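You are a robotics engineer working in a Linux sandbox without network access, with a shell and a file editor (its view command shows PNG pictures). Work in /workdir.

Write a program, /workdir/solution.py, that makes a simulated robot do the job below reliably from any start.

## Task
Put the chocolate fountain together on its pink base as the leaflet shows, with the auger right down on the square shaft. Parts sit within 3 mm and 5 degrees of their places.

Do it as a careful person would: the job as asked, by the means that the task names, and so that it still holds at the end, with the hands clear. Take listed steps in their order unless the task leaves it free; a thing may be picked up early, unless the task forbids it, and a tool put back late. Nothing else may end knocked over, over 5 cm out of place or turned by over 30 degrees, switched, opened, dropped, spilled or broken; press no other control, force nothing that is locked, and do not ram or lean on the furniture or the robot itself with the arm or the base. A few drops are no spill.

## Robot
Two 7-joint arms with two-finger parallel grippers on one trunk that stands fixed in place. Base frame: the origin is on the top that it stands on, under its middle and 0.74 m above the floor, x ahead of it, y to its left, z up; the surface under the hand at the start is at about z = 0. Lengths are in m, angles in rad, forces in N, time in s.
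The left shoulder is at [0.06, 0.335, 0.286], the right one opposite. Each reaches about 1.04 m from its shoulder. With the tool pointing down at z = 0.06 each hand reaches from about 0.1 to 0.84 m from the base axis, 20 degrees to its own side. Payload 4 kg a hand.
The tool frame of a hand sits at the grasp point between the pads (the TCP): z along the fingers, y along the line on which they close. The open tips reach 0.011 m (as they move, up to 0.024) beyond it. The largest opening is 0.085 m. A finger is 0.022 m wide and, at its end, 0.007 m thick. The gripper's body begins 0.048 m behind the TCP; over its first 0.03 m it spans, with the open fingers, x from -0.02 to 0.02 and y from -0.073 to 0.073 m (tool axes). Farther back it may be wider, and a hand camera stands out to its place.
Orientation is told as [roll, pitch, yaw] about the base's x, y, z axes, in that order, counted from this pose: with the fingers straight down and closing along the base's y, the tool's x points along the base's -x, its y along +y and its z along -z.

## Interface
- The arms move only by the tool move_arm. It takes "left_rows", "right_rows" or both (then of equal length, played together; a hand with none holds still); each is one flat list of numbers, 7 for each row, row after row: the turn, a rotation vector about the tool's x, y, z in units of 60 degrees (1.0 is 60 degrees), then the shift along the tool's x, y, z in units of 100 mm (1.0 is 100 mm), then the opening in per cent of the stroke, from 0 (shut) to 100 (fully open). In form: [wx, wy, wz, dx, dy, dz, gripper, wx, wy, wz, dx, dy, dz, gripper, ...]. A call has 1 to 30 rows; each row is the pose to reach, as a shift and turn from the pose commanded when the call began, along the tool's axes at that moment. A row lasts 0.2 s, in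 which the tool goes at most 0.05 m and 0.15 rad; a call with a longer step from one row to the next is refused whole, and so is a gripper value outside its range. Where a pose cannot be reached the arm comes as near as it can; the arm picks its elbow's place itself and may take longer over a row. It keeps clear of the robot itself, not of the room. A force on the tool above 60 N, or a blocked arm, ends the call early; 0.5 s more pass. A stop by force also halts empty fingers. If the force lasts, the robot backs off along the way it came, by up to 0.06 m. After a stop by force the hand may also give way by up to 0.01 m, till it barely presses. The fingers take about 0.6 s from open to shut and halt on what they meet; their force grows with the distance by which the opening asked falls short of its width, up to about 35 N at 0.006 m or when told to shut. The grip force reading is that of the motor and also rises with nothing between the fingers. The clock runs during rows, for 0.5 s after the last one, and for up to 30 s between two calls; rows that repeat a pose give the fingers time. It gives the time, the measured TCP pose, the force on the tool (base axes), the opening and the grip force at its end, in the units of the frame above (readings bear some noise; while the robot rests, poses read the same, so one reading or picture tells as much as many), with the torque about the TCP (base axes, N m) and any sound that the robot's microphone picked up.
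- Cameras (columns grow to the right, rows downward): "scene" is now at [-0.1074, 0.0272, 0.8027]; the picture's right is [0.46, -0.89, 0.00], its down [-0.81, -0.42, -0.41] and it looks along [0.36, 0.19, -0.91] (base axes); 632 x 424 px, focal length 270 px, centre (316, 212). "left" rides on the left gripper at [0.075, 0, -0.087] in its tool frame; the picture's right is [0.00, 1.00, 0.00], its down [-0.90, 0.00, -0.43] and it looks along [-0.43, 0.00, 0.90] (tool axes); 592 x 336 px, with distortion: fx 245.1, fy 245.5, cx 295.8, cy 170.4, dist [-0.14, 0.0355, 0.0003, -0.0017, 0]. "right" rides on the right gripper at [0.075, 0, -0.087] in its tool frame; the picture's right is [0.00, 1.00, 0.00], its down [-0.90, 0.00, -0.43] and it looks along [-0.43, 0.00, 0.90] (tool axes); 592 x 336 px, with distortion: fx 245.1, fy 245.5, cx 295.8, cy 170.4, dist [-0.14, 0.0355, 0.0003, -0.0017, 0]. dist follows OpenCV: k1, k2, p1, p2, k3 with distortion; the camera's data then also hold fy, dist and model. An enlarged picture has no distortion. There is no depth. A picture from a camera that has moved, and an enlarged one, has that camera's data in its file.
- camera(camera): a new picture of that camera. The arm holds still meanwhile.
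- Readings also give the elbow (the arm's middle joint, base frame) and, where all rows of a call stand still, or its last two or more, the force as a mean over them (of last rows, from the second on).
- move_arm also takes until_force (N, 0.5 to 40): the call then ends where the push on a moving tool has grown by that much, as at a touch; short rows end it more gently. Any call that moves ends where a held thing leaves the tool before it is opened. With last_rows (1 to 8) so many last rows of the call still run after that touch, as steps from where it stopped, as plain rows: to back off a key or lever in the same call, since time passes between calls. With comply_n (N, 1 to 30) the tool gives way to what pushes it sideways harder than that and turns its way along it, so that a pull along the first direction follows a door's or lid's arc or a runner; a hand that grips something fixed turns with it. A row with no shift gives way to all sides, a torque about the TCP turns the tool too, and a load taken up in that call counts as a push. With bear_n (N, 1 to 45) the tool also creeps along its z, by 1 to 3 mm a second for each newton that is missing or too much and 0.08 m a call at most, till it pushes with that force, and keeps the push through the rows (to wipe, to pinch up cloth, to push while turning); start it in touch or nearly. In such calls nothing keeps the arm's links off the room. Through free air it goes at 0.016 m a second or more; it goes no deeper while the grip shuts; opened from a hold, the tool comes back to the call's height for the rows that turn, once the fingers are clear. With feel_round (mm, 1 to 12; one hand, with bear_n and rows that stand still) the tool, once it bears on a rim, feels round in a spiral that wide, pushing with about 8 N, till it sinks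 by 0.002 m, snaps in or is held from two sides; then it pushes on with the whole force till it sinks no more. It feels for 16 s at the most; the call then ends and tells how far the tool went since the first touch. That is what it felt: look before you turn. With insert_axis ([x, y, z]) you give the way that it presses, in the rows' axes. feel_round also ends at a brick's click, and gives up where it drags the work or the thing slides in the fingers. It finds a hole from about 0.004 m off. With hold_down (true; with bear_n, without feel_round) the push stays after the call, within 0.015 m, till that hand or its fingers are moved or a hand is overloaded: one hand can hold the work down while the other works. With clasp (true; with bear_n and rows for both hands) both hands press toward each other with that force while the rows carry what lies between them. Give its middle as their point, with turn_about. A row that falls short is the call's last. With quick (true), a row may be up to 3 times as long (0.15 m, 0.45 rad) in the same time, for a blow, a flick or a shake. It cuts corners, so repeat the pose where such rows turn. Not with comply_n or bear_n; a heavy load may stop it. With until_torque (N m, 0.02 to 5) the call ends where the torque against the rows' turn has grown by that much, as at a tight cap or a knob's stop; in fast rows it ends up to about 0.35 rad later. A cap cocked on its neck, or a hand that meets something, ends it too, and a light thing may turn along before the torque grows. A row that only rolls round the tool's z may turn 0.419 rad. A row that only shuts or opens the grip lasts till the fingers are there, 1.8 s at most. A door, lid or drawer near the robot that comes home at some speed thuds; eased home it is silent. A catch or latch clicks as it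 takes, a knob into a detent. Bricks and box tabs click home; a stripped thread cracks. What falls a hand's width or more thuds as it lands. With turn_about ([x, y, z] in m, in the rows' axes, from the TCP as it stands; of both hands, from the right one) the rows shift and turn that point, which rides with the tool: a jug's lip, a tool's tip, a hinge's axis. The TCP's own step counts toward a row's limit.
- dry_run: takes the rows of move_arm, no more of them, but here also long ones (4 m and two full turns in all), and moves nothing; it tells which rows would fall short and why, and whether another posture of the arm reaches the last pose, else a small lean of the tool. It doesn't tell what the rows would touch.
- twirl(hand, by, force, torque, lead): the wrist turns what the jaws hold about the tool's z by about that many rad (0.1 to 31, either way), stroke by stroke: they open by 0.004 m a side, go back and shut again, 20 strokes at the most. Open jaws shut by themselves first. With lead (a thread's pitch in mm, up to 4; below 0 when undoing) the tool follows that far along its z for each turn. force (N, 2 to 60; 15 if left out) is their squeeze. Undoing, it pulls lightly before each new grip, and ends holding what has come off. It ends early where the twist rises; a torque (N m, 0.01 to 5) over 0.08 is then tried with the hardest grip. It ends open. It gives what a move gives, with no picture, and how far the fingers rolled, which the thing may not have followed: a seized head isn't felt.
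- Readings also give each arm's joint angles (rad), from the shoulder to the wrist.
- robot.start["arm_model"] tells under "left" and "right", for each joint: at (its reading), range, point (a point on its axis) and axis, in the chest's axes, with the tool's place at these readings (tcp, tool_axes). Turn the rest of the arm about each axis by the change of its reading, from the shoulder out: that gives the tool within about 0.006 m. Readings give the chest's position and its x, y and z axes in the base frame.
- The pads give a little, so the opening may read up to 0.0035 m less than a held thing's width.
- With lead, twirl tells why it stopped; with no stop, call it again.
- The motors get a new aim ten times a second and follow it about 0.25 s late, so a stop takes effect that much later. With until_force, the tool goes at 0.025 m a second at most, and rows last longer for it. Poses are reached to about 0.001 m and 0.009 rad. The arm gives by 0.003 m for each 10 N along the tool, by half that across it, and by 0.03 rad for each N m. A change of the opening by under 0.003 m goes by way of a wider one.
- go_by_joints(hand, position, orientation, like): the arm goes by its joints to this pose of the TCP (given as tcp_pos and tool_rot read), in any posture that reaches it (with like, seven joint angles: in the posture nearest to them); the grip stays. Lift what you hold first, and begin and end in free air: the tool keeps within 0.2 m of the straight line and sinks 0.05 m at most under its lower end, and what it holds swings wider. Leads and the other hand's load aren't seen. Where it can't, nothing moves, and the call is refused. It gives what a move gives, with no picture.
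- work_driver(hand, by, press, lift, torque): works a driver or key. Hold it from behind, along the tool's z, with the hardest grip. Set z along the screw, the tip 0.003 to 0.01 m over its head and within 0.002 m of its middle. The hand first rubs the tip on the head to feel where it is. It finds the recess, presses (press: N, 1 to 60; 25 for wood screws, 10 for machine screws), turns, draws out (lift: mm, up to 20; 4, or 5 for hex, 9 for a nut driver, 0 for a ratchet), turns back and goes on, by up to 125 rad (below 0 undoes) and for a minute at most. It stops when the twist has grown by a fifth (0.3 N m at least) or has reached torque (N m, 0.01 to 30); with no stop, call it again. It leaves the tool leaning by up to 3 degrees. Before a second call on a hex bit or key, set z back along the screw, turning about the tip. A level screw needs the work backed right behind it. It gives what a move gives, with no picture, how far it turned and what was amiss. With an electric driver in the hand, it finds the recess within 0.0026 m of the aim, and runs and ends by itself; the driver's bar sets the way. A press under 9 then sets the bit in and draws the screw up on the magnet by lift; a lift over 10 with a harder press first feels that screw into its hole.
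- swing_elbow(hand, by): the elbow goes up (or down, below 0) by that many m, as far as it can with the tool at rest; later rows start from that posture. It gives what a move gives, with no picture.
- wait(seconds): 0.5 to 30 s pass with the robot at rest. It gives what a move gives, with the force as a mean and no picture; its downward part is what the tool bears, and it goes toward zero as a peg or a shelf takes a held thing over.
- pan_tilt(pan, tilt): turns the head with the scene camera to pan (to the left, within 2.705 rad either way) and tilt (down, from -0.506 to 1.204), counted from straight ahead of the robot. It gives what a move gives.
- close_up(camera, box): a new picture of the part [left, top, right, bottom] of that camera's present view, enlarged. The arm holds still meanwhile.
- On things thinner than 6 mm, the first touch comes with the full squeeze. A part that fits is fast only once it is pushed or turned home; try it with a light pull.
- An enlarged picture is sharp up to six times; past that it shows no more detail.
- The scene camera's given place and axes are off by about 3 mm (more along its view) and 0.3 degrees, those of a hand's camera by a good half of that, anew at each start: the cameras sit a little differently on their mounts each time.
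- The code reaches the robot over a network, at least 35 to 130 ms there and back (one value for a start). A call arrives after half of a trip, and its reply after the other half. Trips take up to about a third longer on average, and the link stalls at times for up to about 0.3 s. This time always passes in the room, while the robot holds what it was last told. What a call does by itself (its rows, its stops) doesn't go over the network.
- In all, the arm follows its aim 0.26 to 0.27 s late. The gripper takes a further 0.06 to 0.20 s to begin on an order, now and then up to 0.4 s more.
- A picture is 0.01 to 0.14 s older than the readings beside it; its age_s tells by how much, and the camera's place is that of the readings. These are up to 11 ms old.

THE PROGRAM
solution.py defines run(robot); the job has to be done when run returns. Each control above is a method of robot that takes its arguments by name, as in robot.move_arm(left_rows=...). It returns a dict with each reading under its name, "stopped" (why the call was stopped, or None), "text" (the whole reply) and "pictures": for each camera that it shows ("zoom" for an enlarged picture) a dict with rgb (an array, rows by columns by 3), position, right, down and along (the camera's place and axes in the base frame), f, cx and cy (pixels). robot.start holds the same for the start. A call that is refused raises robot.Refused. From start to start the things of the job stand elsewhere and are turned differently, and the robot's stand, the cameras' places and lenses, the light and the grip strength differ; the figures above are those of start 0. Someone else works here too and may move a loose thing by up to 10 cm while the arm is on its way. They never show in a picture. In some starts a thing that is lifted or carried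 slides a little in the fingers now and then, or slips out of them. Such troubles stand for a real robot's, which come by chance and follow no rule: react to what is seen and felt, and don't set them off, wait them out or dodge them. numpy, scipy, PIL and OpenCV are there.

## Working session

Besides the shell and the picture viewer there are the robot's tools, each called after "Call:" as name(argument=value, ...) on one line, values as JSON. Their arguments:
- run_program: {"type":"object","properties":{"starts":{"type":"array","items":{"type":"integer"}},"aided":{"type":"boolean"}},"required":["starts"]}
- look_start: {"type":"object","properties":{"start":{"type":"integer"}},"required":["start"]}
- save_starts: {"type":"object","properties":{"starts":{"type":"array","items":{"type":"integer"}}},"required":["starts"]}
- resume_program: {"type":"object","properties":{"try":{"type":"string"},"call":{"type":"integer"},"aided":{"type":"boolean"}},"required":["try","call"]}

Start 0 reads:
time: 0.0
left_tcp_pos: [0.4023, 0.5126, 0.335]
left_tool_rot: [0.0, 0.0, 0.0]
left_force: [0.3, 0.0, -0.7]
left_torque: [0.01, 0.02, 0.0]
left_opening: 0.0853
left_grip_force: 0.1
left_joint angles: [-0.08, 0.194, 0.513, 1.573, -0.096, 1.401, -2.541]
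left_elbow: [0.1432, 0.3407, 0.6959]
right_tcp_pos: [0.3759, 0.0171, 0.3047]
right_tool_rot: [0.0, 0.0, 0.0]
right_force: [0.2, 0.0, -0.3]
right_torque: [-0.01, -0.02, -0.02]
right_opening: 0.0851
right_grip_force: 0.1
right_joint angles: [0.881, 0.391, 0.077, 1.375, -0.03, 1.377, 2.339]
right_elbow: [0.1652, -0.2105, 0.6733]
chest position: [0.0001, -0.0001, 0.2859]
chest axes: [[1.0, 0.0, 0.0], [0.0, 1.0, 0.0], [0.0, 0.0, 1.0]]
head pan, tilt: [0.478, 1.154]
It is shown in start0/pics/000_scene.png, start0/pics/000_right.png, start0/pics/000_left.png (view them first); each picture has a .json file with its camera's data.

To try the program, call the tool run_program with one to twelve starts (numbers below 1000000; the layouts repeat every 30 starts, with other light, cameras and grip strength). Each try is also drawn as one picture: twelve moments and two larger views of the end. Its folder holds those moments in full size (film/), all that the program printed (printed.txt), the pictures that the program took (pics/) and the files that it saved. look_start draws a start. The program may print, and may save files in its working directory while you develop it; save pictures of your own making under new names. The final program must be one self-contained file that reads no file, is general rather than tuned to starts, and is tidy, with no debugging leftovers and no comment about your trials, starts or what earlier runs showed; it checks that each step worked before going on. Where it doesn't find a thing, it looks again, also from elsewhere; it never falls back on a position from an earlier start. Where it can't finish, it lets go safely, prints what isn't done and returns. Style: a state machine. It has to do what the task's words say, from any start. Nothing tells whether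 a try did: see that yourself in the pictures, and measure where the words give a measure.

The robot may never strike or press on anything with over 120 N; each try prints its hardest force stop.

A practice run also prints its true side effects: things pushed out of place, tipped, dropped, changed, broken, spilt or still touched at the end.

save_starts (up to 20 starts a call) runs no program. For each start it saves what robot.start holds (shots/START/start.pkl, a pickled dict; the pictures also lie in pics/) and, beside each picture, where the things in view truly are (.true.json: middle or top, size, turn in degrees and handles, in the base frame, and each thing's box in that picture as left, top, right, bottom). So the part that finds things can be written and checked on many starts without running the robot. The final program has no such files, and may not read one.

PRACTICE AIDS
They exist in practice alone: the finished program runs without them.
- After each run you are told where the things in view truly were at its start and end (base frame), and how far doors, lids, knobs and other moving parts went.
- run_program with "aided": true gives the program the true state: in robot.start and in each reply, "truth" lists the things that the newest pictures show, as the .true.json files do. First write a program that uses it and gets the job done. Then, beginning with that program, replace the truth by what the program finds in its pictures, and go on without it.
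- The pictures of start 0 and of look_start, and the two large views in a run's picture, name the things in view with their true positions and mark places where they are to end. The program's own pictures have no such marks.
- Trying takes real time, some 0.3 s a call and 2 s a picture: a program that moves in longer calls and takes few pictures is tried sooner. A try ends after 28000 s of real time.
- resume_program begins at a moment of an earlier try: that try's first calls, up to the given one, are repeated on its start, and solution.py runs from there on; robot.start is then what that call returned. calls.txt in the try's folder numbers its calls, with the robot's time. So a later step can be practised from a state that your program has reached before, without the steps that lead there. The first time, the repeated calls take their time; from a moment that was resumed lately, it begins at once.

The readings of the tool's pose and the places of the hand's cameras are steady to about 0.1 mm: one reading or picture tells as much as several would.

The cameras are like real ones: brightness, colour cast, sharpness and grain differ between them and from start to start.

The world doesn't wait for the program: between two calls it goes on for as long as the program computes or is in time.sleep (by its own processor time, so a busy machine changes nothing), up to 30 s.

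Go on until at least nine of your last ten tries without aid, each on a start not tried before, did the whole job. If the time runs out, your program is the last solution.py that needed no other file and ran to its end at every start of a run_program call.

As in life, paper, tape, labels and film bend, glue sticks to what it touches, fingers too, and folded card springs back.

```bash
cd /workdir; ls -laR . | head -50; cat start0/pics/*.json; nproc; free -g
```

```text
.:
total 16
drwxr-xr-x  4 agent agent 4096 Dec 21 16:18 .
drwxr-xr-x 22 root  root  4096 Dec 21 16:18 ..
drwxr-xr-x  2 agent agent 4096 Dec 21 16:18 pics
drwxr-xr-x  3 agent agent 4096 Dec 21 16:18 start0

./pics:
total 8
drwxr-xr-x 2 agent agent 4096 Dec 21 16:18 .
drwxr-xr-x 4 agent agent 4096 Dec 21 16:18 ..

./start0:
total 12
drwxr-xr-x 3 agent agent 4096 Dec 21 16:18 .
drwxr-xr-x 4 agent agent 4096 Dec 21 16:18 ..
drwxr-xr-x 2 agent agent 4096 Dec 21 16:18 pics

./start0/pics:
total 852
drwxr-xr-x 2 agent agent   4096 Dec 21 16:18 .
drwxr-xr-x 3 agent agent   4096 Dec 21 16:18 ..
-rw-r--r-- 1 agent agent    272 Jan  1  1970 000_left.json
-rw-r--r-- 1 agent agent 233142 Jan  1  1970 000_left.png
-rw-r--r-- 1 agent agent    271 Jan  1  1970 000_right.json
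-rw-r--r-- 1 agent agent 246896 Jan  1  1970 000_right.png
-rw-r--r-- 1 agent agent    198 Jan  1  1970 000_scene.json
-rw-r--r-- 1 agent agent 365846 Jan  1  1970 000_scene.png
{"position": [0.3272, 0.5118, 0.4224], "right": [-0.0001, 1.0, -0.0004], "down": [0.9023, 0.0002, 0.431], "along": [0.431, -0.0004, -0.9023], "f": 245.1, "cx": 295.8, "cy": 170.4, "fy": 245.5, "dist": [-0.14, 0.0355, 0.0003, -0.0017, 0], "model": "radial", "age_s": 0.033}{"position": [0.3007, 0.0163, 0.3917], "right": [0.0002, 1.0, -0.0], "down": [0.9022, -0.0002, 0.4312], "along": [0.4312, -0.0001, -0.9022], "f": 245.1, "cx": 295.8, "cy": 170.4, "fy": 245.5, "dist": [-0.14, 0.0355, 0.0003, -0.0017, 0], "model": "radial", "age_s": 0.029}{"position": [-0.1074, 0.0272, 0.8027], "right": [0.4597, -0.8881, 0.0], "down": [-0.8119, -0.4203, -0.4052], "along": [0.3599, 0.1863, -0.9142], "f": 269.9, "cx": 316.0, "cy": 212.0, "age_s": 0.02}2
               total        used        free      shared  buff/cache   available
Mem:               3           0           3           0           0           3
Swap:              0           0           0
```

View /workdir/start0/pics/000_scene.png

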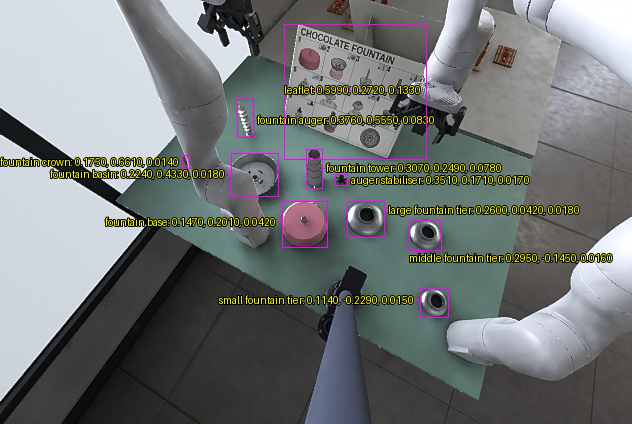

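View /workdir/start0/pics/000_right.png

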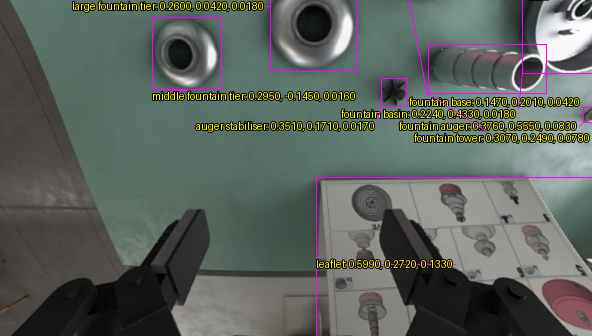

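View /workdir/start0/pics/000_left.png

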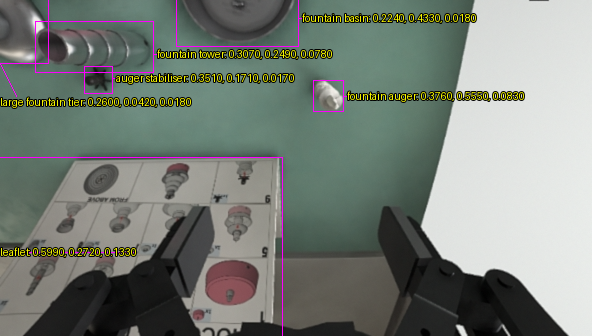

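Call:
save_starts(starts=[0,1,2,3,4,5,6,7,8,9,10,11,12,13,14,15,16,17,18,19])

```text
shots/0: start.pkl, pics/000_scene.true.json, pics/000_right.true.json, pics/000_left.true.json
shots/1: start.pkl, pics/000_scene.true.json, pics/000_right.true.json, pics/000_left.true.json
shots/2: start.pkl, pics/000_scene.true.json, pics/000_right.true.json, pics/000_left.true.json
shots/3: start.pkl, pics/000_scene.true.json, pics/000_right.true.json, pics/000_left.true.json
shots/4: start.pkl, pics/000_scene.true.json, pics/000_right.true.json, pics/000_left.true.json
shots/5: start.pkl, pics/000_scene.true.json, pics/000_right.true.json, pics/000_left.true.json
shots/6: start.pkl, pics/000_scene.true.json, pics/000_right.true.json, pics/000_left.true.json
shots/7: start.pkl, pics/000_scene.true.json, pics/000_right.true.json, pics/000_left.true.json
shots/8: start.pkl, pics/000_scene.true.json, pics/000_right.true.json, pics/000_left.true.json
shots/9: start.pkl, pics/000_scene.true.json, pics/000_right.true.json, pics/000_left.true.json
shots/10: start.pkl, pics/000_scene.true.json, pics/000_right.true.json, pics/000_left.true.json
shots/11: start.pkl, pics/000_scene.true.json, pics/000_right.true.json, pics/000_left.true.json
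shots/12: start.pkl, pics/000_scene.true.json, pics/000_right.true.json, pics/000_left.true.json
shots/13: start.pkl, pics/000_scene.true.json, pics/000_right.true.json, pics/000_left.true.json
shots/14: start.pkl, pics/000_scene.true.json, pics/000_right.true.json, pics/000_left.true.json
shots/15: start.pkl, pics/000_scene.true.json, pics/000_right.true.json, pics/000_left.true.json
shots/16: start.pkl, pics/000_scene.true.json, pics/000_right.true.json, pics/000_left.true.json
shots/17: start.pkl, pics/000_scene.true.json, pics/000_right.true.json, pics/000_left.true.json
shots/18: start.pkl, pics/000_scene.true.json, pics/000_right.true.json, pics/000_left.true.json
shots/19: start.pkl, pics/000_scene.true.json, pics/000_right.true.json, pics/000_left.true.json
```

```bash
cd /workdir; cat > solution.py <<'E'
import numpy as np
def run(robot):
    print({k:v for k,v in robot.start.items() if k!='pictures'})
    r=robot.close_up(camera='scene',box=[280,15,440,165])
    print(r['text'])
    r=robot.close_up(camera='scene',box=[290,30,370,100])
    r=robot.close_up(camera='scene',box=[350,45,430,115])
    r=robot.close_up(camera='scene',box=[280,80,360,150])
    r=robot.close_up(camera='scene',box=[340,95,420,165])
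    r=robot.close_up(camera='scene',box=[220,140,360,250])
    r=robot.close_up(camera='scene',box=[330,180,460,330])
    print({k:v for k,v in r.items() if k!='pictures'})
    print({k:{a:(b if a!='rgb' else b.shape) for a,b in v.items()} for k,v in r['pictures'].items()})
E
python3 -c "import numpy,scipy,cv2,PIL,sys;print(sys.version,numpy.__version__,scipy.__version__,cv2.__version__)"; pip list 2>/dev/null
```

```text
3.13.15 (main, Aug  5 2026, 12:25:43) [GCC 15.3.0] 2.3.5 1.16.1 4.12.0
```

Call:
run_program(starts=[0], aided=true)

```text
start 0: the program ran to its end; ended at 0 s after 7 calls; force stops 0; side effects: none; picture: runs/002_start0/film.png
truly, at the start (base frame, m): fountain base middle [0.147, 0.201, 0.042], turned -1.0 degrees; fountain basin middle [0.224, 0.433, 0.018], turned 81.0 degrees; fountain auger middle [0.376, 0.555, 0.083], turned -59.0 degrees; fountain tower middle [0.307, 0.249, 0.078], turned -26.0 degrees; large fountain tier middle [0.26, 0.042, 0.018], turned -97.0 degrees; middle fountain tier middle [0.295, -0.145, 0.016], turned -124.0 degrees; small fountain tier middle [0.114, -0.229, 0.015], turned -2.0 degrees; fountain crown middle [0.175, 0.661, 0.014], turned -137.0 degrees; auger stabiliser middle [0.351, 0.171, 0.017], turned 17.0 degrees; leaflet middle [0.599, 0.272, 0.133], turned -89.0 degrees
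truly, at the end (base frame, m): fountain base middle [0.147, 0.201, 0.042], turned -1.0 degrees; fountain basin middle [0.224, 0.433, 0.018], turned 81.0 degrees; fountain auger middle [0.376, 0.555, 0.083], turned -59.0 degrees; fountain tower middle [0.307, 0.249, 0.078], turned -26.0 degrees; large fountain tier middle [0.26, 0.042, 0.018], turned -97.0 degrees; middle fountain tier middle [0.295, -0.145, 0.016], turned -124.0 degrees; small fountain tier middle [0.114, -0.229, 0.015], turned -2.0 degrees; fountain crown middle [0.175, 0.661, 0.014], turned -137.0 degrees; auger stabiliser middle [0.351, 0.171, 0.017], turned 17.0 degrees; leaflet middle [0.599, 0.272, 0.133], turned -89.0 degrees
], [-2.04204, 2.04204], [-3.05433, 3.05433]], 'point': [[0.06, -0.33, -0.1283], [0.0641, -0.3334, 0.0], [0.12, -0.2757, 0.1946], [0.1664, -0.2096, 0.389], [0.3038, -0.058, 0.3488], [0.3759, 0.0169, 0.3285], [0.3758, 0.0171, 0.161]], 'axis': [[0.0, 0.0, 1.0], [-0.7711, 0.6367, 0.0], [-0.2423, -0.2934, -0.9248], [-0.7233, 0.69, -0.0294], [-0.6815, -0.7062, 0.1917], [-0.7196, 0.6944, 0.0], [-0.0001, -0.0002, 1.0]], 'slides': [False, False, False, False, False, False, False], 'tcp': [0.3758, 0.0171, 0.019], 'tool_axes': [[-1.0, 0.0, -0.0001], [0.0, 1.0, 0.0002], [0.0001, 0.0002, -1.0]]}}}
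2.83 times; it has an f, cx and cy of its own
{'stopped': None, 'text': '2.83 times; it has an f, cx and cy of its own', '2.83 times; it has an f, cx and cy of its own': '', 'truth': [{'name': 'fountain base', 'centre': [0.147, 0.201, 0.042], 'size': [0.14, 0.14, 0.084], 'yaw': -1.0, 'tilt': 0, 'foot_top_z': [0.0, 0.084]}, {'name': 'fountain basin', 'centre': [0.224, 0.433, 0.018], 'size': [0.164, 0.164, 0.036], 'yaw': 81.0, 'tilt': 0, 'foot_top_z': [0.0, 0.036]}, {'name': 'fountain auger', 'centre': [0.376, 0.555, 0.083], 'size': [0.026, 0.026, 0.166], 'yaw': -59.0, 'tilt': 0, 'foot_top_z': [0.0, 0.166]}, {'name': 'fountain tower', 'centre': [0.307, 0.249, 0.078], 'size': [0.049, 0.049, 0.155], 'yaw': -26.0, 'tilt': 0, 'foot_top_z': [0.0, 0.155]}, {'name': 'large fountain tier', 'centre': [0.26, 0.042, 0.018], 'size': [0.116, 0.116, 0.035], 'yaw': -97.0, 'tilt': 0, 'foot_top_z': [0.0, 0.035]}, {'name': 'middle fountain tier', 'centre': [0.295, -0.145, 0.016], 'size': [0.095, 0.095, 0.032], 'yaw': -124.0, 'tilt': 0, 'foot_top_z': [0.0, 0.032]}, {'name': 'small fountain tier', 'centre': [0.114, -0.229, 0.015], 'size': [0.073, 0.073, 0.029], 'yaw': -2.0, 'tilt': 0, 'foot_top_z': [0.0, 0.029]}, {'name': 'fountain crown', 'centre': [0.175, 0.661, 0.014], 'size': [0.054, 0.054, 0.028], 'yaw': -137.0, 'tilt': 0, 'foot_top_z': [0.0, 0.028]}, {'name': 'auger stabiliser', 'centre': [0.351, 0.171, 0.017], 'size': [0.043, 0.038, 0.033], 'yaw': 17.0, 'tilt': 0, 'foot_top_z': [0.0, 0.033]}, {'name': 'leaflet', 'centre': [0.599, 0.272, 0.133], 'size': [0.42, 0.193, 0.265], 'yaw': -89.0, 'tilt': 0, 'foot_top_z': [0.0, 0.265]}]}
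{'zoom': {'position': array([-0.1074,  0.0272,  0.8027]), 'right': array([ 0.4597, -0.8881,  0.    ]), 'down': array([-0.8119, -0.4203, -0.4052]), 'along': array([ 0.3599,  0.1863, -0.9142]), 'f': 763.0, 'cx': 92.7, 'cy': 90.5, 'age_s': 0.041, 'rgb': (424, 632, 3)}}
```

```bash
cd /workdir; ls -R runs | head -60; cat runs/002_start0/printed.txt | head -c 6000; cat shots/1/pics/000_scene.true.json; ls shots/1/pics
```

```text
runs:
002_start0

runs/002_start0:
calls.txt
film
film.png
pics
printed.txt
solution.py

runs/002_start0/film:
00_0s.png
01_0s.png
02_0s.png
03_0s.png
04_0s.png
05_0s.png
06_0s.png
07_0s.png
08_0s.png
09_0s.png
10_0s.png
11_0s.png

runs/002_start0/pics:
000_left.json
000_left.png
000_right.json
000_right.png
000_scene.json
000_scene.png
001_zoom.json
001_zoom.png
002_zoom.json
002_zoom.png
003_zoom.json
003_zoom.png
004_zoom.json
004_zoom.png
005_zoom.json
005_zoom.png
006_zoom.json
006_zoom.png
007_zoom.json
007_zoom.png
{'stopped': None, 'text': 'time: 0.0\nleft_tcp_pos: [0.4023, 0.5126, 0.335]\nleft_tool_rot: [0.0, 0.0, 0.0]\nleft_force: [0.3, 0.0, -0.7]\nleft_torque: [0.01, 0.02, 0.0]\nleft_opening: 0.0853\nleft_grip_force: 0.1\nleft_joint angles: [-0.08, 0.194, 0.513, 1.573, -0.096, 1.401, -2.541]\nleft_elbow: [0.1432, 0.3407, 0.6959]\nright_tcp_pos: [0.3759, 0.0171, 0.3047]\nright_tool_rot: [0.0, 0.0, 0.0]\nright_force: [0.2, 0.0, -0.3]\nright_torque: [-0.01, -0.02, -0.02]\nright_opening: 0.0851\nright_grip_force: 0.1\nright_joint angles: [0.881, 0.391, 0.077, 1.375, -0.03, 1.377, 2.339]\nright_elbow: [0.1652, -0.2105, 0.6733]\nchest position: [0.0001, -0.0001, 0.2859]\nchest axes: [[1.0, 0.0, 0.0], [0.0, 1.0, 0.0], [0.0, 0.0, 1.0]]\nhead pan, tilt: [0.478, 1.154]', 'time': 0.0, 'left_tcp_pos': [0.4023, 0.5126, 0.335], 'left_tool_rot': [0.0,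 0.0, 0.0], 'left_force': [0.3, 0.0, -0.7], 'left_torque': [0.01, 0.02, 0.0], 'left_opening': 0.0853, 'left_grip_force': 0.1, 'left_joint angles': [-0.08, 0.194, 0.513, 1.573, -0.096, 1.401, -2.541], 'left_elbow': [0.1432, 0.3407, 0.6959], 'right_tcp_pos': [0.3759, 0.0171, 0.3047], 'right_tool_rot': [0.0, 0.0, 0.0], 'right_force': [0.2, 0.0, -0.3], 'right_torque': [-0.01, -0.02, -0.02], 'right_opening': 0.0851, 'right_grip_force': 0.1, 'right_joint angles': [0.881, 0.391, 0.077, 1.375, -0.03, 1.377, 2.339], 'right_elbow': [0.1652, -0.2105, 0.6733], 'chest position': [0.0001, -0.0001, 0.2859], 'chest axes': [[1.0, 0.0, 0.0], [0.0, 1.0, 0.0], [0.0, 0.0, 1.0]], 'head pan, tilt': [0.478, 1.154], 'truth': [{'name': 'fountain base', 'centre': [0.147, 0.201, 0.042], 'size': [0.14, 0.14, 0.084], 'yaw': -1.0, 'tilt': 0, 'foot_top_z': [0.0, 0.084]}, {'name': 'fountain basin', 'centre': [0.224, 0.433, 0.018], 'size': [0.164, 0.164, 0.036], 'yaw': 81.0, 'tilt': 0, 'foot_top_z': [0.0, 0.036]}, {'name': 'fountain auger', 'centre': [0.376, 0.555, 0.083], 'size': [0.026, 0.026, 0.166], 'yaw': -59.0, 'tilt': 0, 'foot_top_z': [0.0, 0.166]}, {'name': 'fountain tower', 'centre': [0.307, 0.249, 0.078], 'size': [0.049, 0.049, 0.155], 'yaw': -26.0, 'tilt': 0, 'foot_top_z': [0.0, 0.155]}, {'name': 'large fountain tier', 'centre': [0.26, 0.042, 0.018], 'size': [0.116, 0.116, 0.035], 'yaw': -97.0, 'tilt': 0, 'foot_top_z': [0.0, 0.035]}, {'name': 'middle fountain tier', 'centre': [0.295, -0.145, 0.016], 'size': [0.095, 0.095, 0.032], 'yaw': -124.0, 'tilt': 0, 'foot_top_z': [0.0, 0.032]}, {'name': 'small fountain tier', 'centre': [0.114, -0.229, 0.015], 'size': [0.073, 0.073, 0.029], 'yaw': -2.0, 'tilt': 0, 'foot_top_z': [0.0, 0.029]}, {'name': 'fountain crown', 'centre': [0.175, 0.661, 0.014], 'size':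 [0.054, 0.054, 0.028], 'yaw': -137.0, 'tilt': 0, 'foot_top_z': [0.0, 0.028]}, {'name': 'auger stabiliser', 'centre': [0.351, 0.171, 0.017], 'size': [0.043, 0.038, 0.033], 'yaw': 17.0, 'tilt': 0, 'foot_top_z': [0.0, 0.033]}, {'name': 'leaflet', 'centre': [0.599, 0.272, 0.133], 'size': [0.42, 0.193, 0.265], 'yaw': -89.0, 'tilt': 0, 'foot_top_z': [0.0, 0.265]}], 'arm_model': {'left': {'at': [-0.08046, 0.19321, 0.51243, 1.57237, -0.09564, 1.40132, -2.5405], 'range': [[-3.05433, 3.05433], [-2.19911, 2.19911], [-3.05433, 3.05433], [0.03491, 2.53073], [-3.05433, 3.05433], [-2.04204, 2.04204], [-3.05433, 3.05433]], 'point': [[0.06, 0.33, -0.1283], [0.0596, 0.3354, 0.0], [0.0993, 0.345, 0.2065], [0.1431, 0.3429, 0.4124], [0.316, 0.4538, 0.3766], [0.4022, 0.5127, 0.3587], [0.4023, 0.5126, 0.1912]], 'axis': [[0.0, 0.0, -1.0], [-0.0804, 0.9968, 0.0], [0.1914, 0.0154, 0.9814], [-0.5497, 0.8301, 0.0941], [0.8129, 0.5574, -0.1688], [-0.5656, 0.8247, 0.0], [-0.0001, -0.0001, -1.0]], 'slides': [False, False, False, False, False, False, False], 'tcp': [0.4023, 0.5125, 0.0492], 'tool_axes': [[-1.0, 0.0, 0.0001], [0.0, 1.0, -0.0001], [-0.0001, -0.0001, -1.0]]}, 'right': {'at': [0.88052, 0.39043, 0.07749, 1.37445, -0.03002, 1.37776, 2.33839], 'range': [[-3.05433, 3.05433], [-2.19911, 2.19911], [-3.05433, 3.05433], [0.03491, 2.53073], [-3.05433, 3.05433], [-2.04204, 2.04204], [-3.05433, 3.05433]], 'point': [[0.06, -0.33, -0.1283], [0.0641, -0.3334, 0.0], [0.12, -0.2757, 0.1946], [0.1664, -0.2096, 0.389], [0.3038, -0.058, 0.3488], [0.3759, 0.0169, 0.3285], [0.3758, 0.0171, 0.161]], 'axis': [[0.0, 0.0, 1.0], [-0.7711, 0.6367, 0.0], [-0.2423, -0.2934, -0.9248], [-0.7233, 0.69, -0.0294], [-0.6815, -0.7062, 0.1917], [-0.7196, 0.6944, 0.0], [-0.0001, -0.0002, 1.0]], 'slides': [False, False, False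, False, False, False, False], 'tcp': [0.3758, 0.0171, 0.019], 'tool_axes': [[-1.0, 0.0, -0.0001], [0.0, 1.0, 0.0002], [0.0001, 0.0002, -1.0]]}}}
2.83 times; it has an f, cx and cy of its own
{'stopped': None, 'text': '2.83 times; it has an f, cx and cy of its own', '2.83 times; it has an f, cx and cy of its own': '', 'truth': [{'name': 'fountain base', 'centre': [0.147, 0.201, 0.042], 'size': [0.14, 0.14, 0.084], 'yaw': -1.0, 'tilt': 0, 'foot_top_z': [0.0, 0.084]}, {'name': 'fountain basin', 'centre': [0.224, 0.433, 0.018], 'size': [0.164, 0.164, 0.036], 'yaw': 81.0, 'tilt': 0, 'foot_top_z': [0.0, 0.036]}, {'name': 'fountain auger', 'centre': [0.376, 0.555, 0.083], 'size': [0.026, 0.026, 0.166], 'yaw': -59.0, 'tilt': 0, 'foot_top_z': [0.0, 0.166]}, {'name': 'fountain tower', 'centre': [0.307, 0.249, 0.078], 'size': [0.049, 0.049, 0.155], 'yaw': -26.0, 'tilt': 0, 'foot_top_z': [0.0, 0.155]}, {'name': 'large fountain tier', 'centre': [0.26, 0.042, 0.018], 'size': [0.116, 0.116, 0.035], 'yaw': -97.0, 'tilt': 0, 'foot_top_z': [0.0, 0.035]}, {'name': 'middle fountain tier', 'centre': [0.295, -0.145, 0.016], 'size': [0.095, 0.095, 0.032], 'yaw': -124.0, 'tilt': 0, 'foot_top_z': [0.0, 0.032]}, {'name': 'small fountain tier', 'centre': [0.114, -0.229, 0.015], 'size': [0.073, 0.073, 0.029], 'yaw': -2.0, 'tilt': 0, 'foot_top_z': [0.0, 0.029]}, {'name': 'fountain crown', 'centre': [0.175, 0.661, 0.014], 'size': [0.054, 0.054, 0.028], 'yaw': -137.0, 'tilt': 0, 'foot_top_z': [0.0, 0.028]}, {'name': 'auger stabiliser', 'centre': [0.351, 0.17{"time_s": 0.0, "things": [{"name": "fountain base", "centre": [0.303, 0.123, 0.042], "size": [0.14, 0.14, 0.084], "yaw": -82.0, "tilt": 0, "foot_top_z": [0.0, 0.084], "box": [281, 181, 320, 220]}, {"name": "fountain basin", "centre": [0.265, 0.33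, 0.018], "size": [0.164, 0.164, 0.036], "yaw": -92.0, "tilt": 0, "foot_top_z": [0.0, 0.036], "box": [216, 180, 264, 222]}, {"name": "fountain auger", "centre": [0.343, 0.543, 0.083], "size": [0.026, 0.026, 0.166], "yaw": -92.0, "tilt": 0, "foot_top_z": [0.0, 0.166], "box": [171, 150, 198, 181]}, {"name": "fountain tower", "centre": [0.406, 0.506, 0.078], "size": [0.049, 0.049, 0.155], "yaw": -5.0, "tilt": 0, "foot_top_z": [0.0, 0.155], "box": [186, 135, 216, 172]}, {"name": "large fountain tier", "centre": [0.131, 0.053, 0.018], "size": [0.116, 0.116, 0.035], "yaw": -12.0, "tilt": 0, "foot_top_z": [0.0, 0.035], "box": [294, 234, 330, 270]}, {"name": "middle fountain tier", "centre": [0.093, -0.158, 0.016], "size": [0.095, 0.095, 0.032], "yaw": 64.0, "tilt": 0, "foot_top_z": [0.0, 0.032], "box": [360, 258, 390, 289]}, {"name": "small fountain tier", "centre": [0.314, -0.387, 0.015], "size": [0.073, 0.073, 0.029], "yaw": 143.0, "tilt": 0, "foot_top_z": [0.0, 0.029], "box": [433, 211, 455, 232]}, {"name": "fountain crown", "centre": [0.47, 0.363, 0.014], "size": [0.054, 0.054, 0.028], "yaw": -2.0, "tilt": 0, "foot_top_z": [0.0, 0.028], "box": [240, 148, 255, 163]}, {"name": "auger stabiliser", "centre": [0.249, -0.225, 0.017], "size": [0.043, 0.038, 0.033], "yaw": 1.0, "tilt": 0, "foot_top_z": [0.0, 0.033], "box": [392, 225, 403, 237]}, {"name": "leaflet", "centre": [0.578, 0.083, 0.133], "size": [0.42, 0.193, 0.265], "yaw": -102.0, "tilt": 0, "foot_top_z": [0.0, 0.265], "box": [266, 63, 395, 180]}]}000_left.json
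000_left.png
000_left.true.json
000_right.json
000_right.png
000_right.true.json
000_scene.json
000_scene.png
000_scene.true.json
```

View /workdir/runs/002_start0/pics/001_zoom.png

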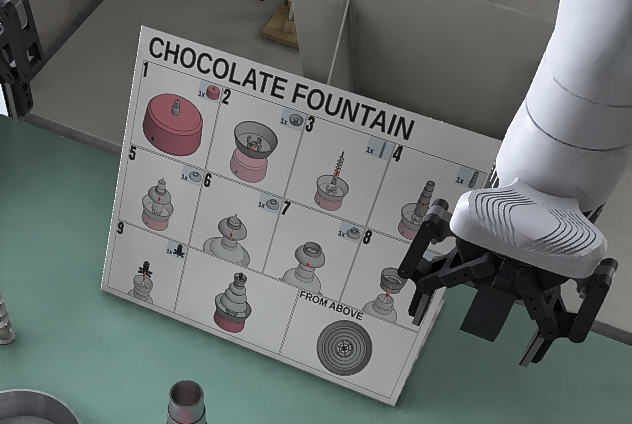

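View /workdir/runs/002_start0/pics/002_zoom.png

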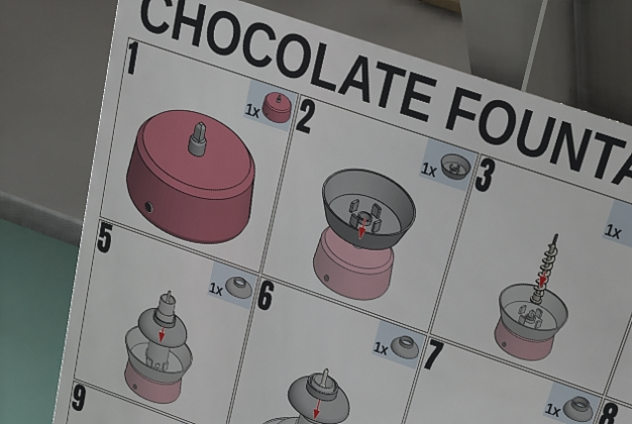

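View /workdir/runs/002_start0/pics/006_zoom.png

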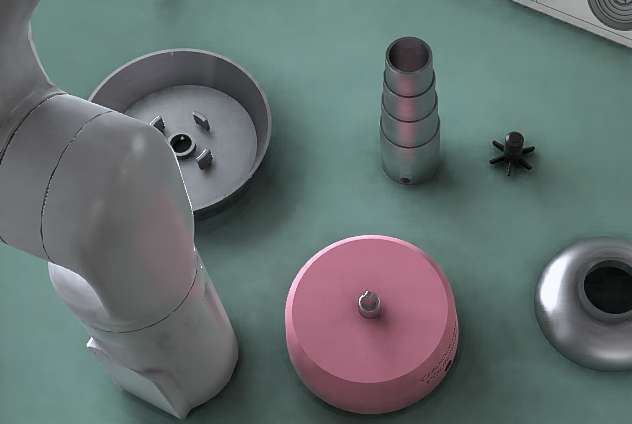

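View /workdir/runs/002_start0/film.png

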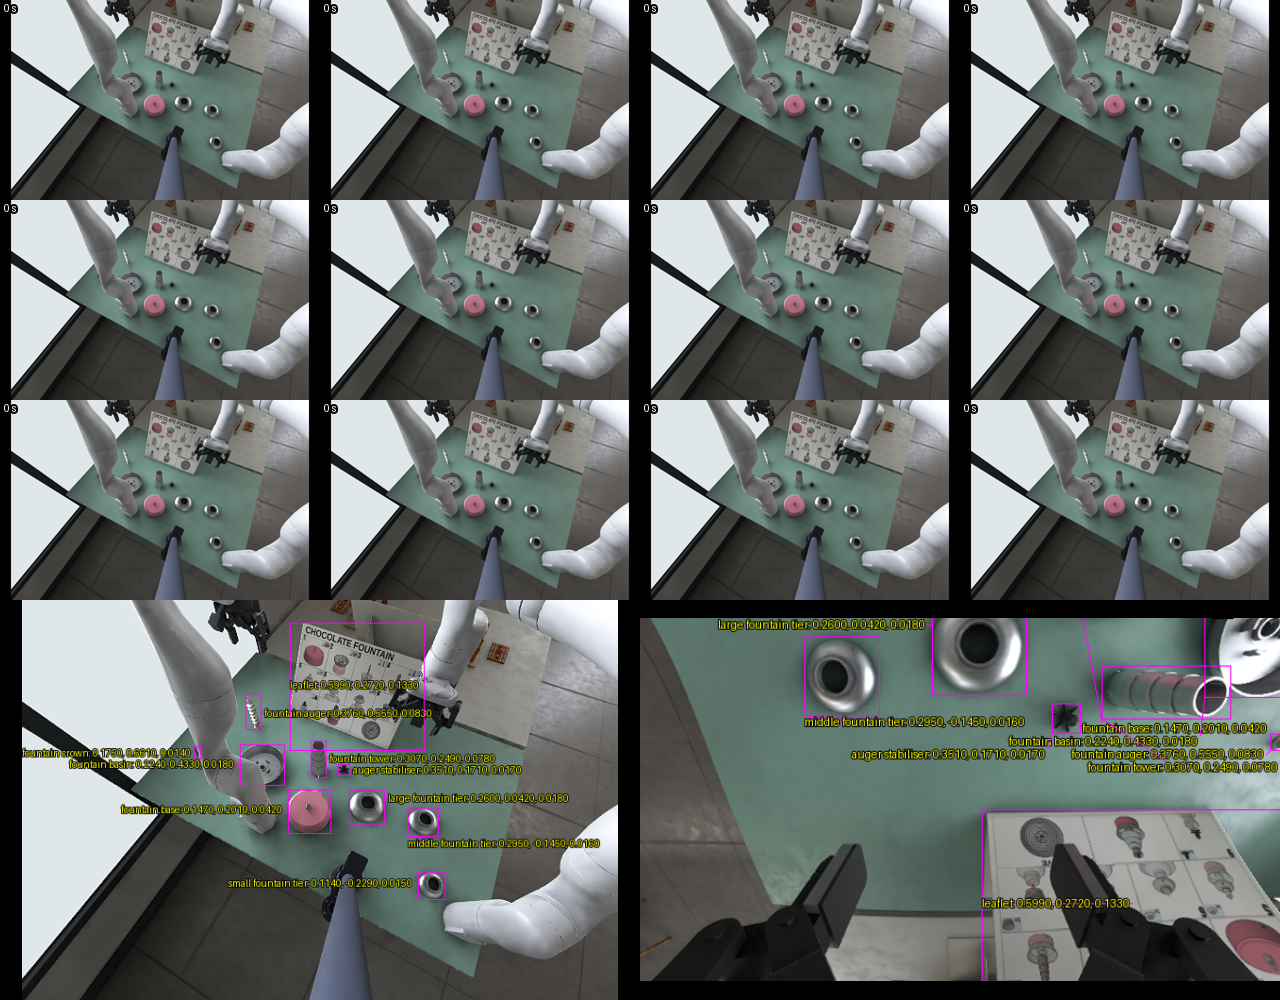

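```bash
cd /workdir; mkdir -p dev; cat > dev/sheet.py <<'E'
import sys,cv2,numpy as np
def sheet(files,out,cols=2,scale=1.0):
    ims=[cv2.imread(f) if isinstance(f,str) else f for f in files]
    ims=[cv2.resize(i,None,fx=scale,fy=scale,interpolation=cv2.INTER_AREA if scale<1 else cv2.INTER_CUBIC) for i in ims]
    h=max(i.shape[0] for i in ims);w=max(i.shape[1] for i in ims)
    rows=(len(ims)+cols-1)//cols
    S=np.zeros((rows*h,cols*w,3),np.uint8)
    for k,i in enumerate(ims):
        S[k//cols*h:k//cols*h+i.shape[0],k%cols*w:k%cols*w+i.shape[1]]=i
        if isinstance(files[k],str): cv2.putText(S,files[k][-26:],(k%cols*w+3,k//cols*h+12),0,0.4,(0,255,255),1)
    cv2.imwrite(out,S)
if __name__=='__main__':
    sheet(sys.argv[4:],sys.argv[1],int(sys.argv[2]),float(sys.argv[3]))
E
python3 dev/sheet.py pics/a.png 3 0.85 shots/{1,2,3,4,5,6,7,8,9}/pics/000_scene.png
python3 dev/sheet.py pics/b.png 3 0.85 shots/{10,11,12,13,14,15,16,17,18}/pics/000_scene.png
python3 - <<'E'
import json,pickle
for s in range(20):
    d={}
    for c in ['scene','left','right']:
        for t in json.load(open(f'shots/{s}/pics/000_{c}.true.json'))['things']: d[t['name']]=t
    st=pickle.load(open(f'shots/{s}/start.pkl','rb'))
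    print(s,' '.join(f"{k.replace('fountain ','')[:5]}({t['centre'][0]:.2f},{t['centre'][1]:.2f})" for k,t in d.items()), 'leafyaw',d.get('leaflet',{}).get('yaw'))
    print('    ',st['left_tcp_pos'],st['right_tcp_pos'],st['head pan, tilt'],st['pictures']['scene']['position'],st['pictures']['scene']['f'],st['chest position'],set((tuple(t['size']),t['tilt']) for k,t in d.items())-(ref if s else set()), set(t['foot_top_z'][0] for t in d.values()))
    if s==0: ref=set((tuple(t['size']),t['tilt']) for k,t in d.items())
E
```

```text
0 base(0.15,0.20) basin(0.22,0.43) auger(0.38,0.56) tower(0.31,0.25) large(0.26,0.04) middl(0.29,-0.14) small(0.11,-0.23) crown(0.17,0.66) auger(0.35,0.17) leafl(0.60,0.27) leafyaw -89.0
     [0.4023, 0.5126, 0.335] [0.3759, 0.0171, 0.3047] [0.478, 1.154] [-0.1074  0.0272  0.8027] 269.9 [0.0001, -0.0001, 0.2859] {((0.049, 0.049, 0.155), 0), ((0.026, 0.026, 0.166), 0), ((0.095, 0.095, 0.032), 0), ((0.116, 0.116, 0.035), 0), ((0.073, 0.073, 0.029), 0), ((0.043, 0.038, 0.033), 0), ((0.42, 0.193, 0.265), 0), ((0.164, 0.164, 0.036), 0), ((0.054, 0.054, 0.028), 0), ((0.14, 0.14, 0.084), 0)} {0.0}
1 base(0.30,0.12) basin(0.27,0.33) auger(0.34,0.54) tower(0.41,0.51) large(0.13,0.05) middl(0.09,-0.16) small(0.31,-0.39) crown(0.47,0.36) auger(0.25,-0.23) leafl(0.58,0.08) leafyaw -102.0
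     [0.4586, 0.2917, 0.2707] [0.4372, -0.1422, 0.2647] [0.152, 1.131] [-0.0997  0.0092  0.804 ] 245.4 [0.0001, -0.0001, 0.2858] set() {0.0}
2 base(0.24,0.27) basin(0.23,0.51) auger(0.15,0.62) tower(0.44,0.52) large(0.20,0.08) middl(0.36,0.00) small(0.17,-0.30) auger(0.41,-0.23) leafl(0.58,0.21) leafyaw -85.0
     [0.4618, 0.4444, 0.2959] [0.3758, 0.0145, 0.2828] [0.368, 1.033] [-0.097   0.0242  0.8103] 273.1 [0.0001, 0.0001, 0.2858] set() {0.0}
3 base(0.15,0.15) basin(0.35,0.21) tower(0.38,0.38) large(0.36,0.02) middl(0.48,-0.19) small(0.22,-0.38) crown(0.37,0.54) auger(0.35,-0.10) leafl(0.57,0.12) leafyaw -86.0
     [0.519, 0.3667, 0.3173] [0.3745, -0.0368, 0.327] [0.253, 1.082] [-0.0977  0.016   0.8071] 241.4 [0.0, 0.0, 0.2857] set() {0.0}
4 base(0.22,0.01) basin(0.28,0.20) auger(0.28,0.43) tower(0.26,0.51) large(0.25,-0.17) middl(0.38,-0.26) small(0.20,-0.46) crown(0.28,0.35) auger(0.23,-0.36) leafl(0.92,0.00) leafyaw 90.0
     [0.5427, -0.0303, 0.2878] [0.4243, -0.3402, 0.3167] [0.054, 1.089] [-0.0962  0.0034  0.8066] 316.9 [-0.0002, 0.0002, 0.2859] set() {0.0}
5 base(0.17,-0.17) basin(0.27,0.10) auger(0.29,0.29) tower(0.14,0.40) large(0.46,-0.47) middl(0.21,-0.35) small(0.30,-0.53) crown(0.43,0.35) auger(0.37,-0.35) leafl(0.58,-0.14) leafyaw -98.0
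     [0.4591, -0.0263, 0.3699] [0.3574, -0.5152, 0.3499] [0.04, 1.183] [-0.1029  0.0022  0.8009] 251.5 [-0.0001, -0.0001, 0.2856] set() {0.0}
6 base(0.28,0.14) basin(0.36,0.38) auger(0.22,0.45) tower(0.40,0.55) large(0.27,-0.04) middl(0.08,-0.17) small(0.35,-0.22) auger(0.25,-0.33) leafl(0.57,0.01) leafyaw -99.0
     [0.4608, 0.288, 0.3084] [0.4396, -0.1348, 0.3108] [0.187, 1.201] [-0.105   0.0103  0.8   ] 325.6 [0.0001, -0.0001, 0.2859] set() {0.0}
7 base(0.27,0.04) basin(0.22,0.24) auger(0.35,0.46) tower(0.20,0.41) large(0.21,-0.18) middl(0.43,-0.22) small(0.23,-0.46) crown(0.42,0.04) auger(0.35,-0.10) leafl(0.58,0.07) leafyaw -91.0
     [0.4288, 0.1663, 0.3342] [0.485, -0.2453, 0.2748] [-0.045, 1.101] [-0.097  -0.0028  0.8058] 276.4 [-0.0, -0.0001, 0.2859] set() {0.0}
8 base(0.26,0.20) basin(0.32,0.43) tower(0.13,0.63) large(0.06,0.17) middl(0.20,-0.10) small(0.45,-0.14) crown(0.40,0.25) auger(0.28,0.01) leafl(0.57,0.25) leafyaw -92.0
     [0.3735, 0.569, 0.3328] [0.3736, 0.044, 0.3033] [0.616, 1.143] [-0.111   0.0347  0.8033] 292.6 [0.0, -0.0, 0.2857] set() {0.0}
9 base(0.18,-0.14) basin(0.18,0.15) auger(0.31,0.40) tower(0.22,0.34) large(0.36,-0.15) middl(0.44,-0.31) small(0.32,-0.46) crown(0.40,0.27) auger(0.36,0.05) leafl(0.57,-0.00) leafyaw -89.0
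     [0.368, 0.0784, 0.346] [0.4423, -0.316, 0.2837] [-0.054, 1.141] [-0.0998 -0.0033  0.8034] 273.1 [0.0001, -0.0001, 0.2857] set() {0.0}
10 base(0.21,-0.06) basin(0.24,0.12) auger(0.17,0.32) tower(0.44,0.26) large(0.18,-0.22) middl(0.19,-0.38) small(0.36,-0.31) crown(0.33,0.31) auger(0.36,-0.04) leafl(0.53,-0.06) leafyaw -85.0
     [0.4561, 0.0596, 0.3624] [0.4661, -0.2793, 0.2876] [-0.086, 1.136] [-0.0996 -0.0053  0.8037] 282.0 [0.0001, 0.0001, 0.2858] set() {0.0}
11 base(0.44,-0.06) basin(0.50,-0.31) auger(0.33,-0.36) tower(0.35,-0.55) large(0.42,0.14) middl(0.30,0.37) small(0.45,0.32) crown(0.27,-0.43) auger(0.24,0.23) leafl(0.19,-0.03) leafyaw 93.0
     [0.3985, 0.2295, 0.3043] [0.4487, -0.1006, 0.2673] [-0.284, 0.944] [-0.0899 -0.0205  0.8166] 237.8 [-0.0001, 0.0002, 0.286] set() {0.0}
12 base(0.24,-0.10) basin(0.27,0.11) auger(0.15,0.25) tower(0.40,0.25) large(0.29,-0.27) middl(0.16,-0.43) small(0.46,-0.38) crown(0.19,0.36) auger(0.41,-0.05) leafl(0.58,-0.09) leafyaw -80.0
     [0.5409, 0.0529, 0.3077] [0.3513, -0.2967, 0.3495] [-0.251, 1.119] [-0.1001 -0.0154  0.8048] 254.1 [0.0, -0.0001, 0.2857] set() {0.0}
13 base(0.19,0.04) basin(0.26,0.27) tower(0.41,0.44) large(0.26,-0.15) middl(0.43,-0.32) small(0.24,-0.42) crown(0.39,0.54) auger(0.23,-0.28) leafl(0.54,0.15) leafyaw -81.0
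     [0.4555, 0.0632, 0.3701] [0.3948, -0.2356, 0.3681] [0.082, 1.107] [-0.0976  0.0051  0.8055] 299.2 [0.0, 0.0001, 0.2857] set() {0.0}
14 base(0.15,0.12) basin(0.26,0.34) auger(0.33,0.47) tower(0.16,0.50) large(0.39,0.02) middl(0.19,-0.13) small(0.24,-0.38) crown(0.40,0.19) auger(0.29,-0.29) leafl(0.58,0.06) leafyaw -92.0
     [0.3964, 0.2325, 0.3536] [0.4311, -0.1609, 0.2607] [0.136, 1.138] [-0.1001  0.0081  0.8036] 277.2 [0.0001, 0.0, 0.2859] set() {0.0}
15 base(0.25,0.21) basin(0.27,0.41) auger(0.41,0.65) large(0.25,0.05) middl(0.17,-0.12) small(0.29,-0.32) crown(0.50,0.47) auger(0.35,-0.12) leafl(0.48,0.14) leafyaw -91.0
     [0.4897, 0.3826, 0.3103] [0.3762, 0.0016, 0.3167] [0.281, 1.077] [-0.0979  0.018   0.8073] 304.1 [0.0001, 0.0001, 0.2857] set() {0.0}
16 base(0.45,0.10) basin(0.40,-0.14) auger(0.39,-0.37) tower(0.48,-0.33) large(0.43,0.27) middl(0.23,0.34) small(0.47,0.55) crown(0.30,-0.30) auger(0.46,0.47) leafl(0.17,0.03) leafyaw 91.0
     [0.4554, 0.5492, 0.3307] [0.3762, -0.0032, 0.3099] [0.122, 1.03] [-0.0927  0.0082  0.8105] 274.0 [-0.0001, 0.0, 0.2859] set() {0.0}
17 base(0.30,0.01) basin(0.22,0.23) auger(0.20,0.41) tower(0.39,0.43) large(0.12,-0.15) middl(0.51,-0.34) small(0.30,-0.15) crown(0.38,0.30) auger(0.40,-0.13) leafl(0.56,0.02) leafyaw -92.0
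     [0.4096, 0.209, 0.2751] [0.4203, -0.1868, 0.3123] [0.079, 1.154] [-0.1008  0.0047  0.8027] 294.0 [-0.0001, 0.0, 0.2856] set() {0.0}
18 base(0.15,-0.04) basin(0.28,0.21) auger(0.16,0.35) tower(0.51,0.20) large(0.21,-0.22) middl(0.21,-0.38) small(0.32,-0.59) crown(0.30,0.38) auger(0.32,-0.22) leafl(0.53,-0.14) leafyaw -84.0
     [0.4578, -0.0426, 0.37] [0.4315, -0.4888, 0.2911] [-0.138, 1.107] [-0.0979 -0.0087  0.8055] 257.2 [0.0001, -0.0001, 0.2858] set() {0.0}
19 base(0.30,0.01) basin(0.30,0.19) auger(0.26,0.47) large(0.21,-0.15) middl(0.38,-0.21) small(0.22,-0.28) crown(0.16,0.25) auger(0.42,-0.32) leafl(0.56,0.07) leafyaw -89.0
     [0.4477, 0.105, 0.2859] [0.4113, -0.2055, 0.336] [0.291, 1.176] [-0.1047  0.0166  0.8014] 284.3 [-0.0001, -0.0, 0.2859] set() {0.0}
```

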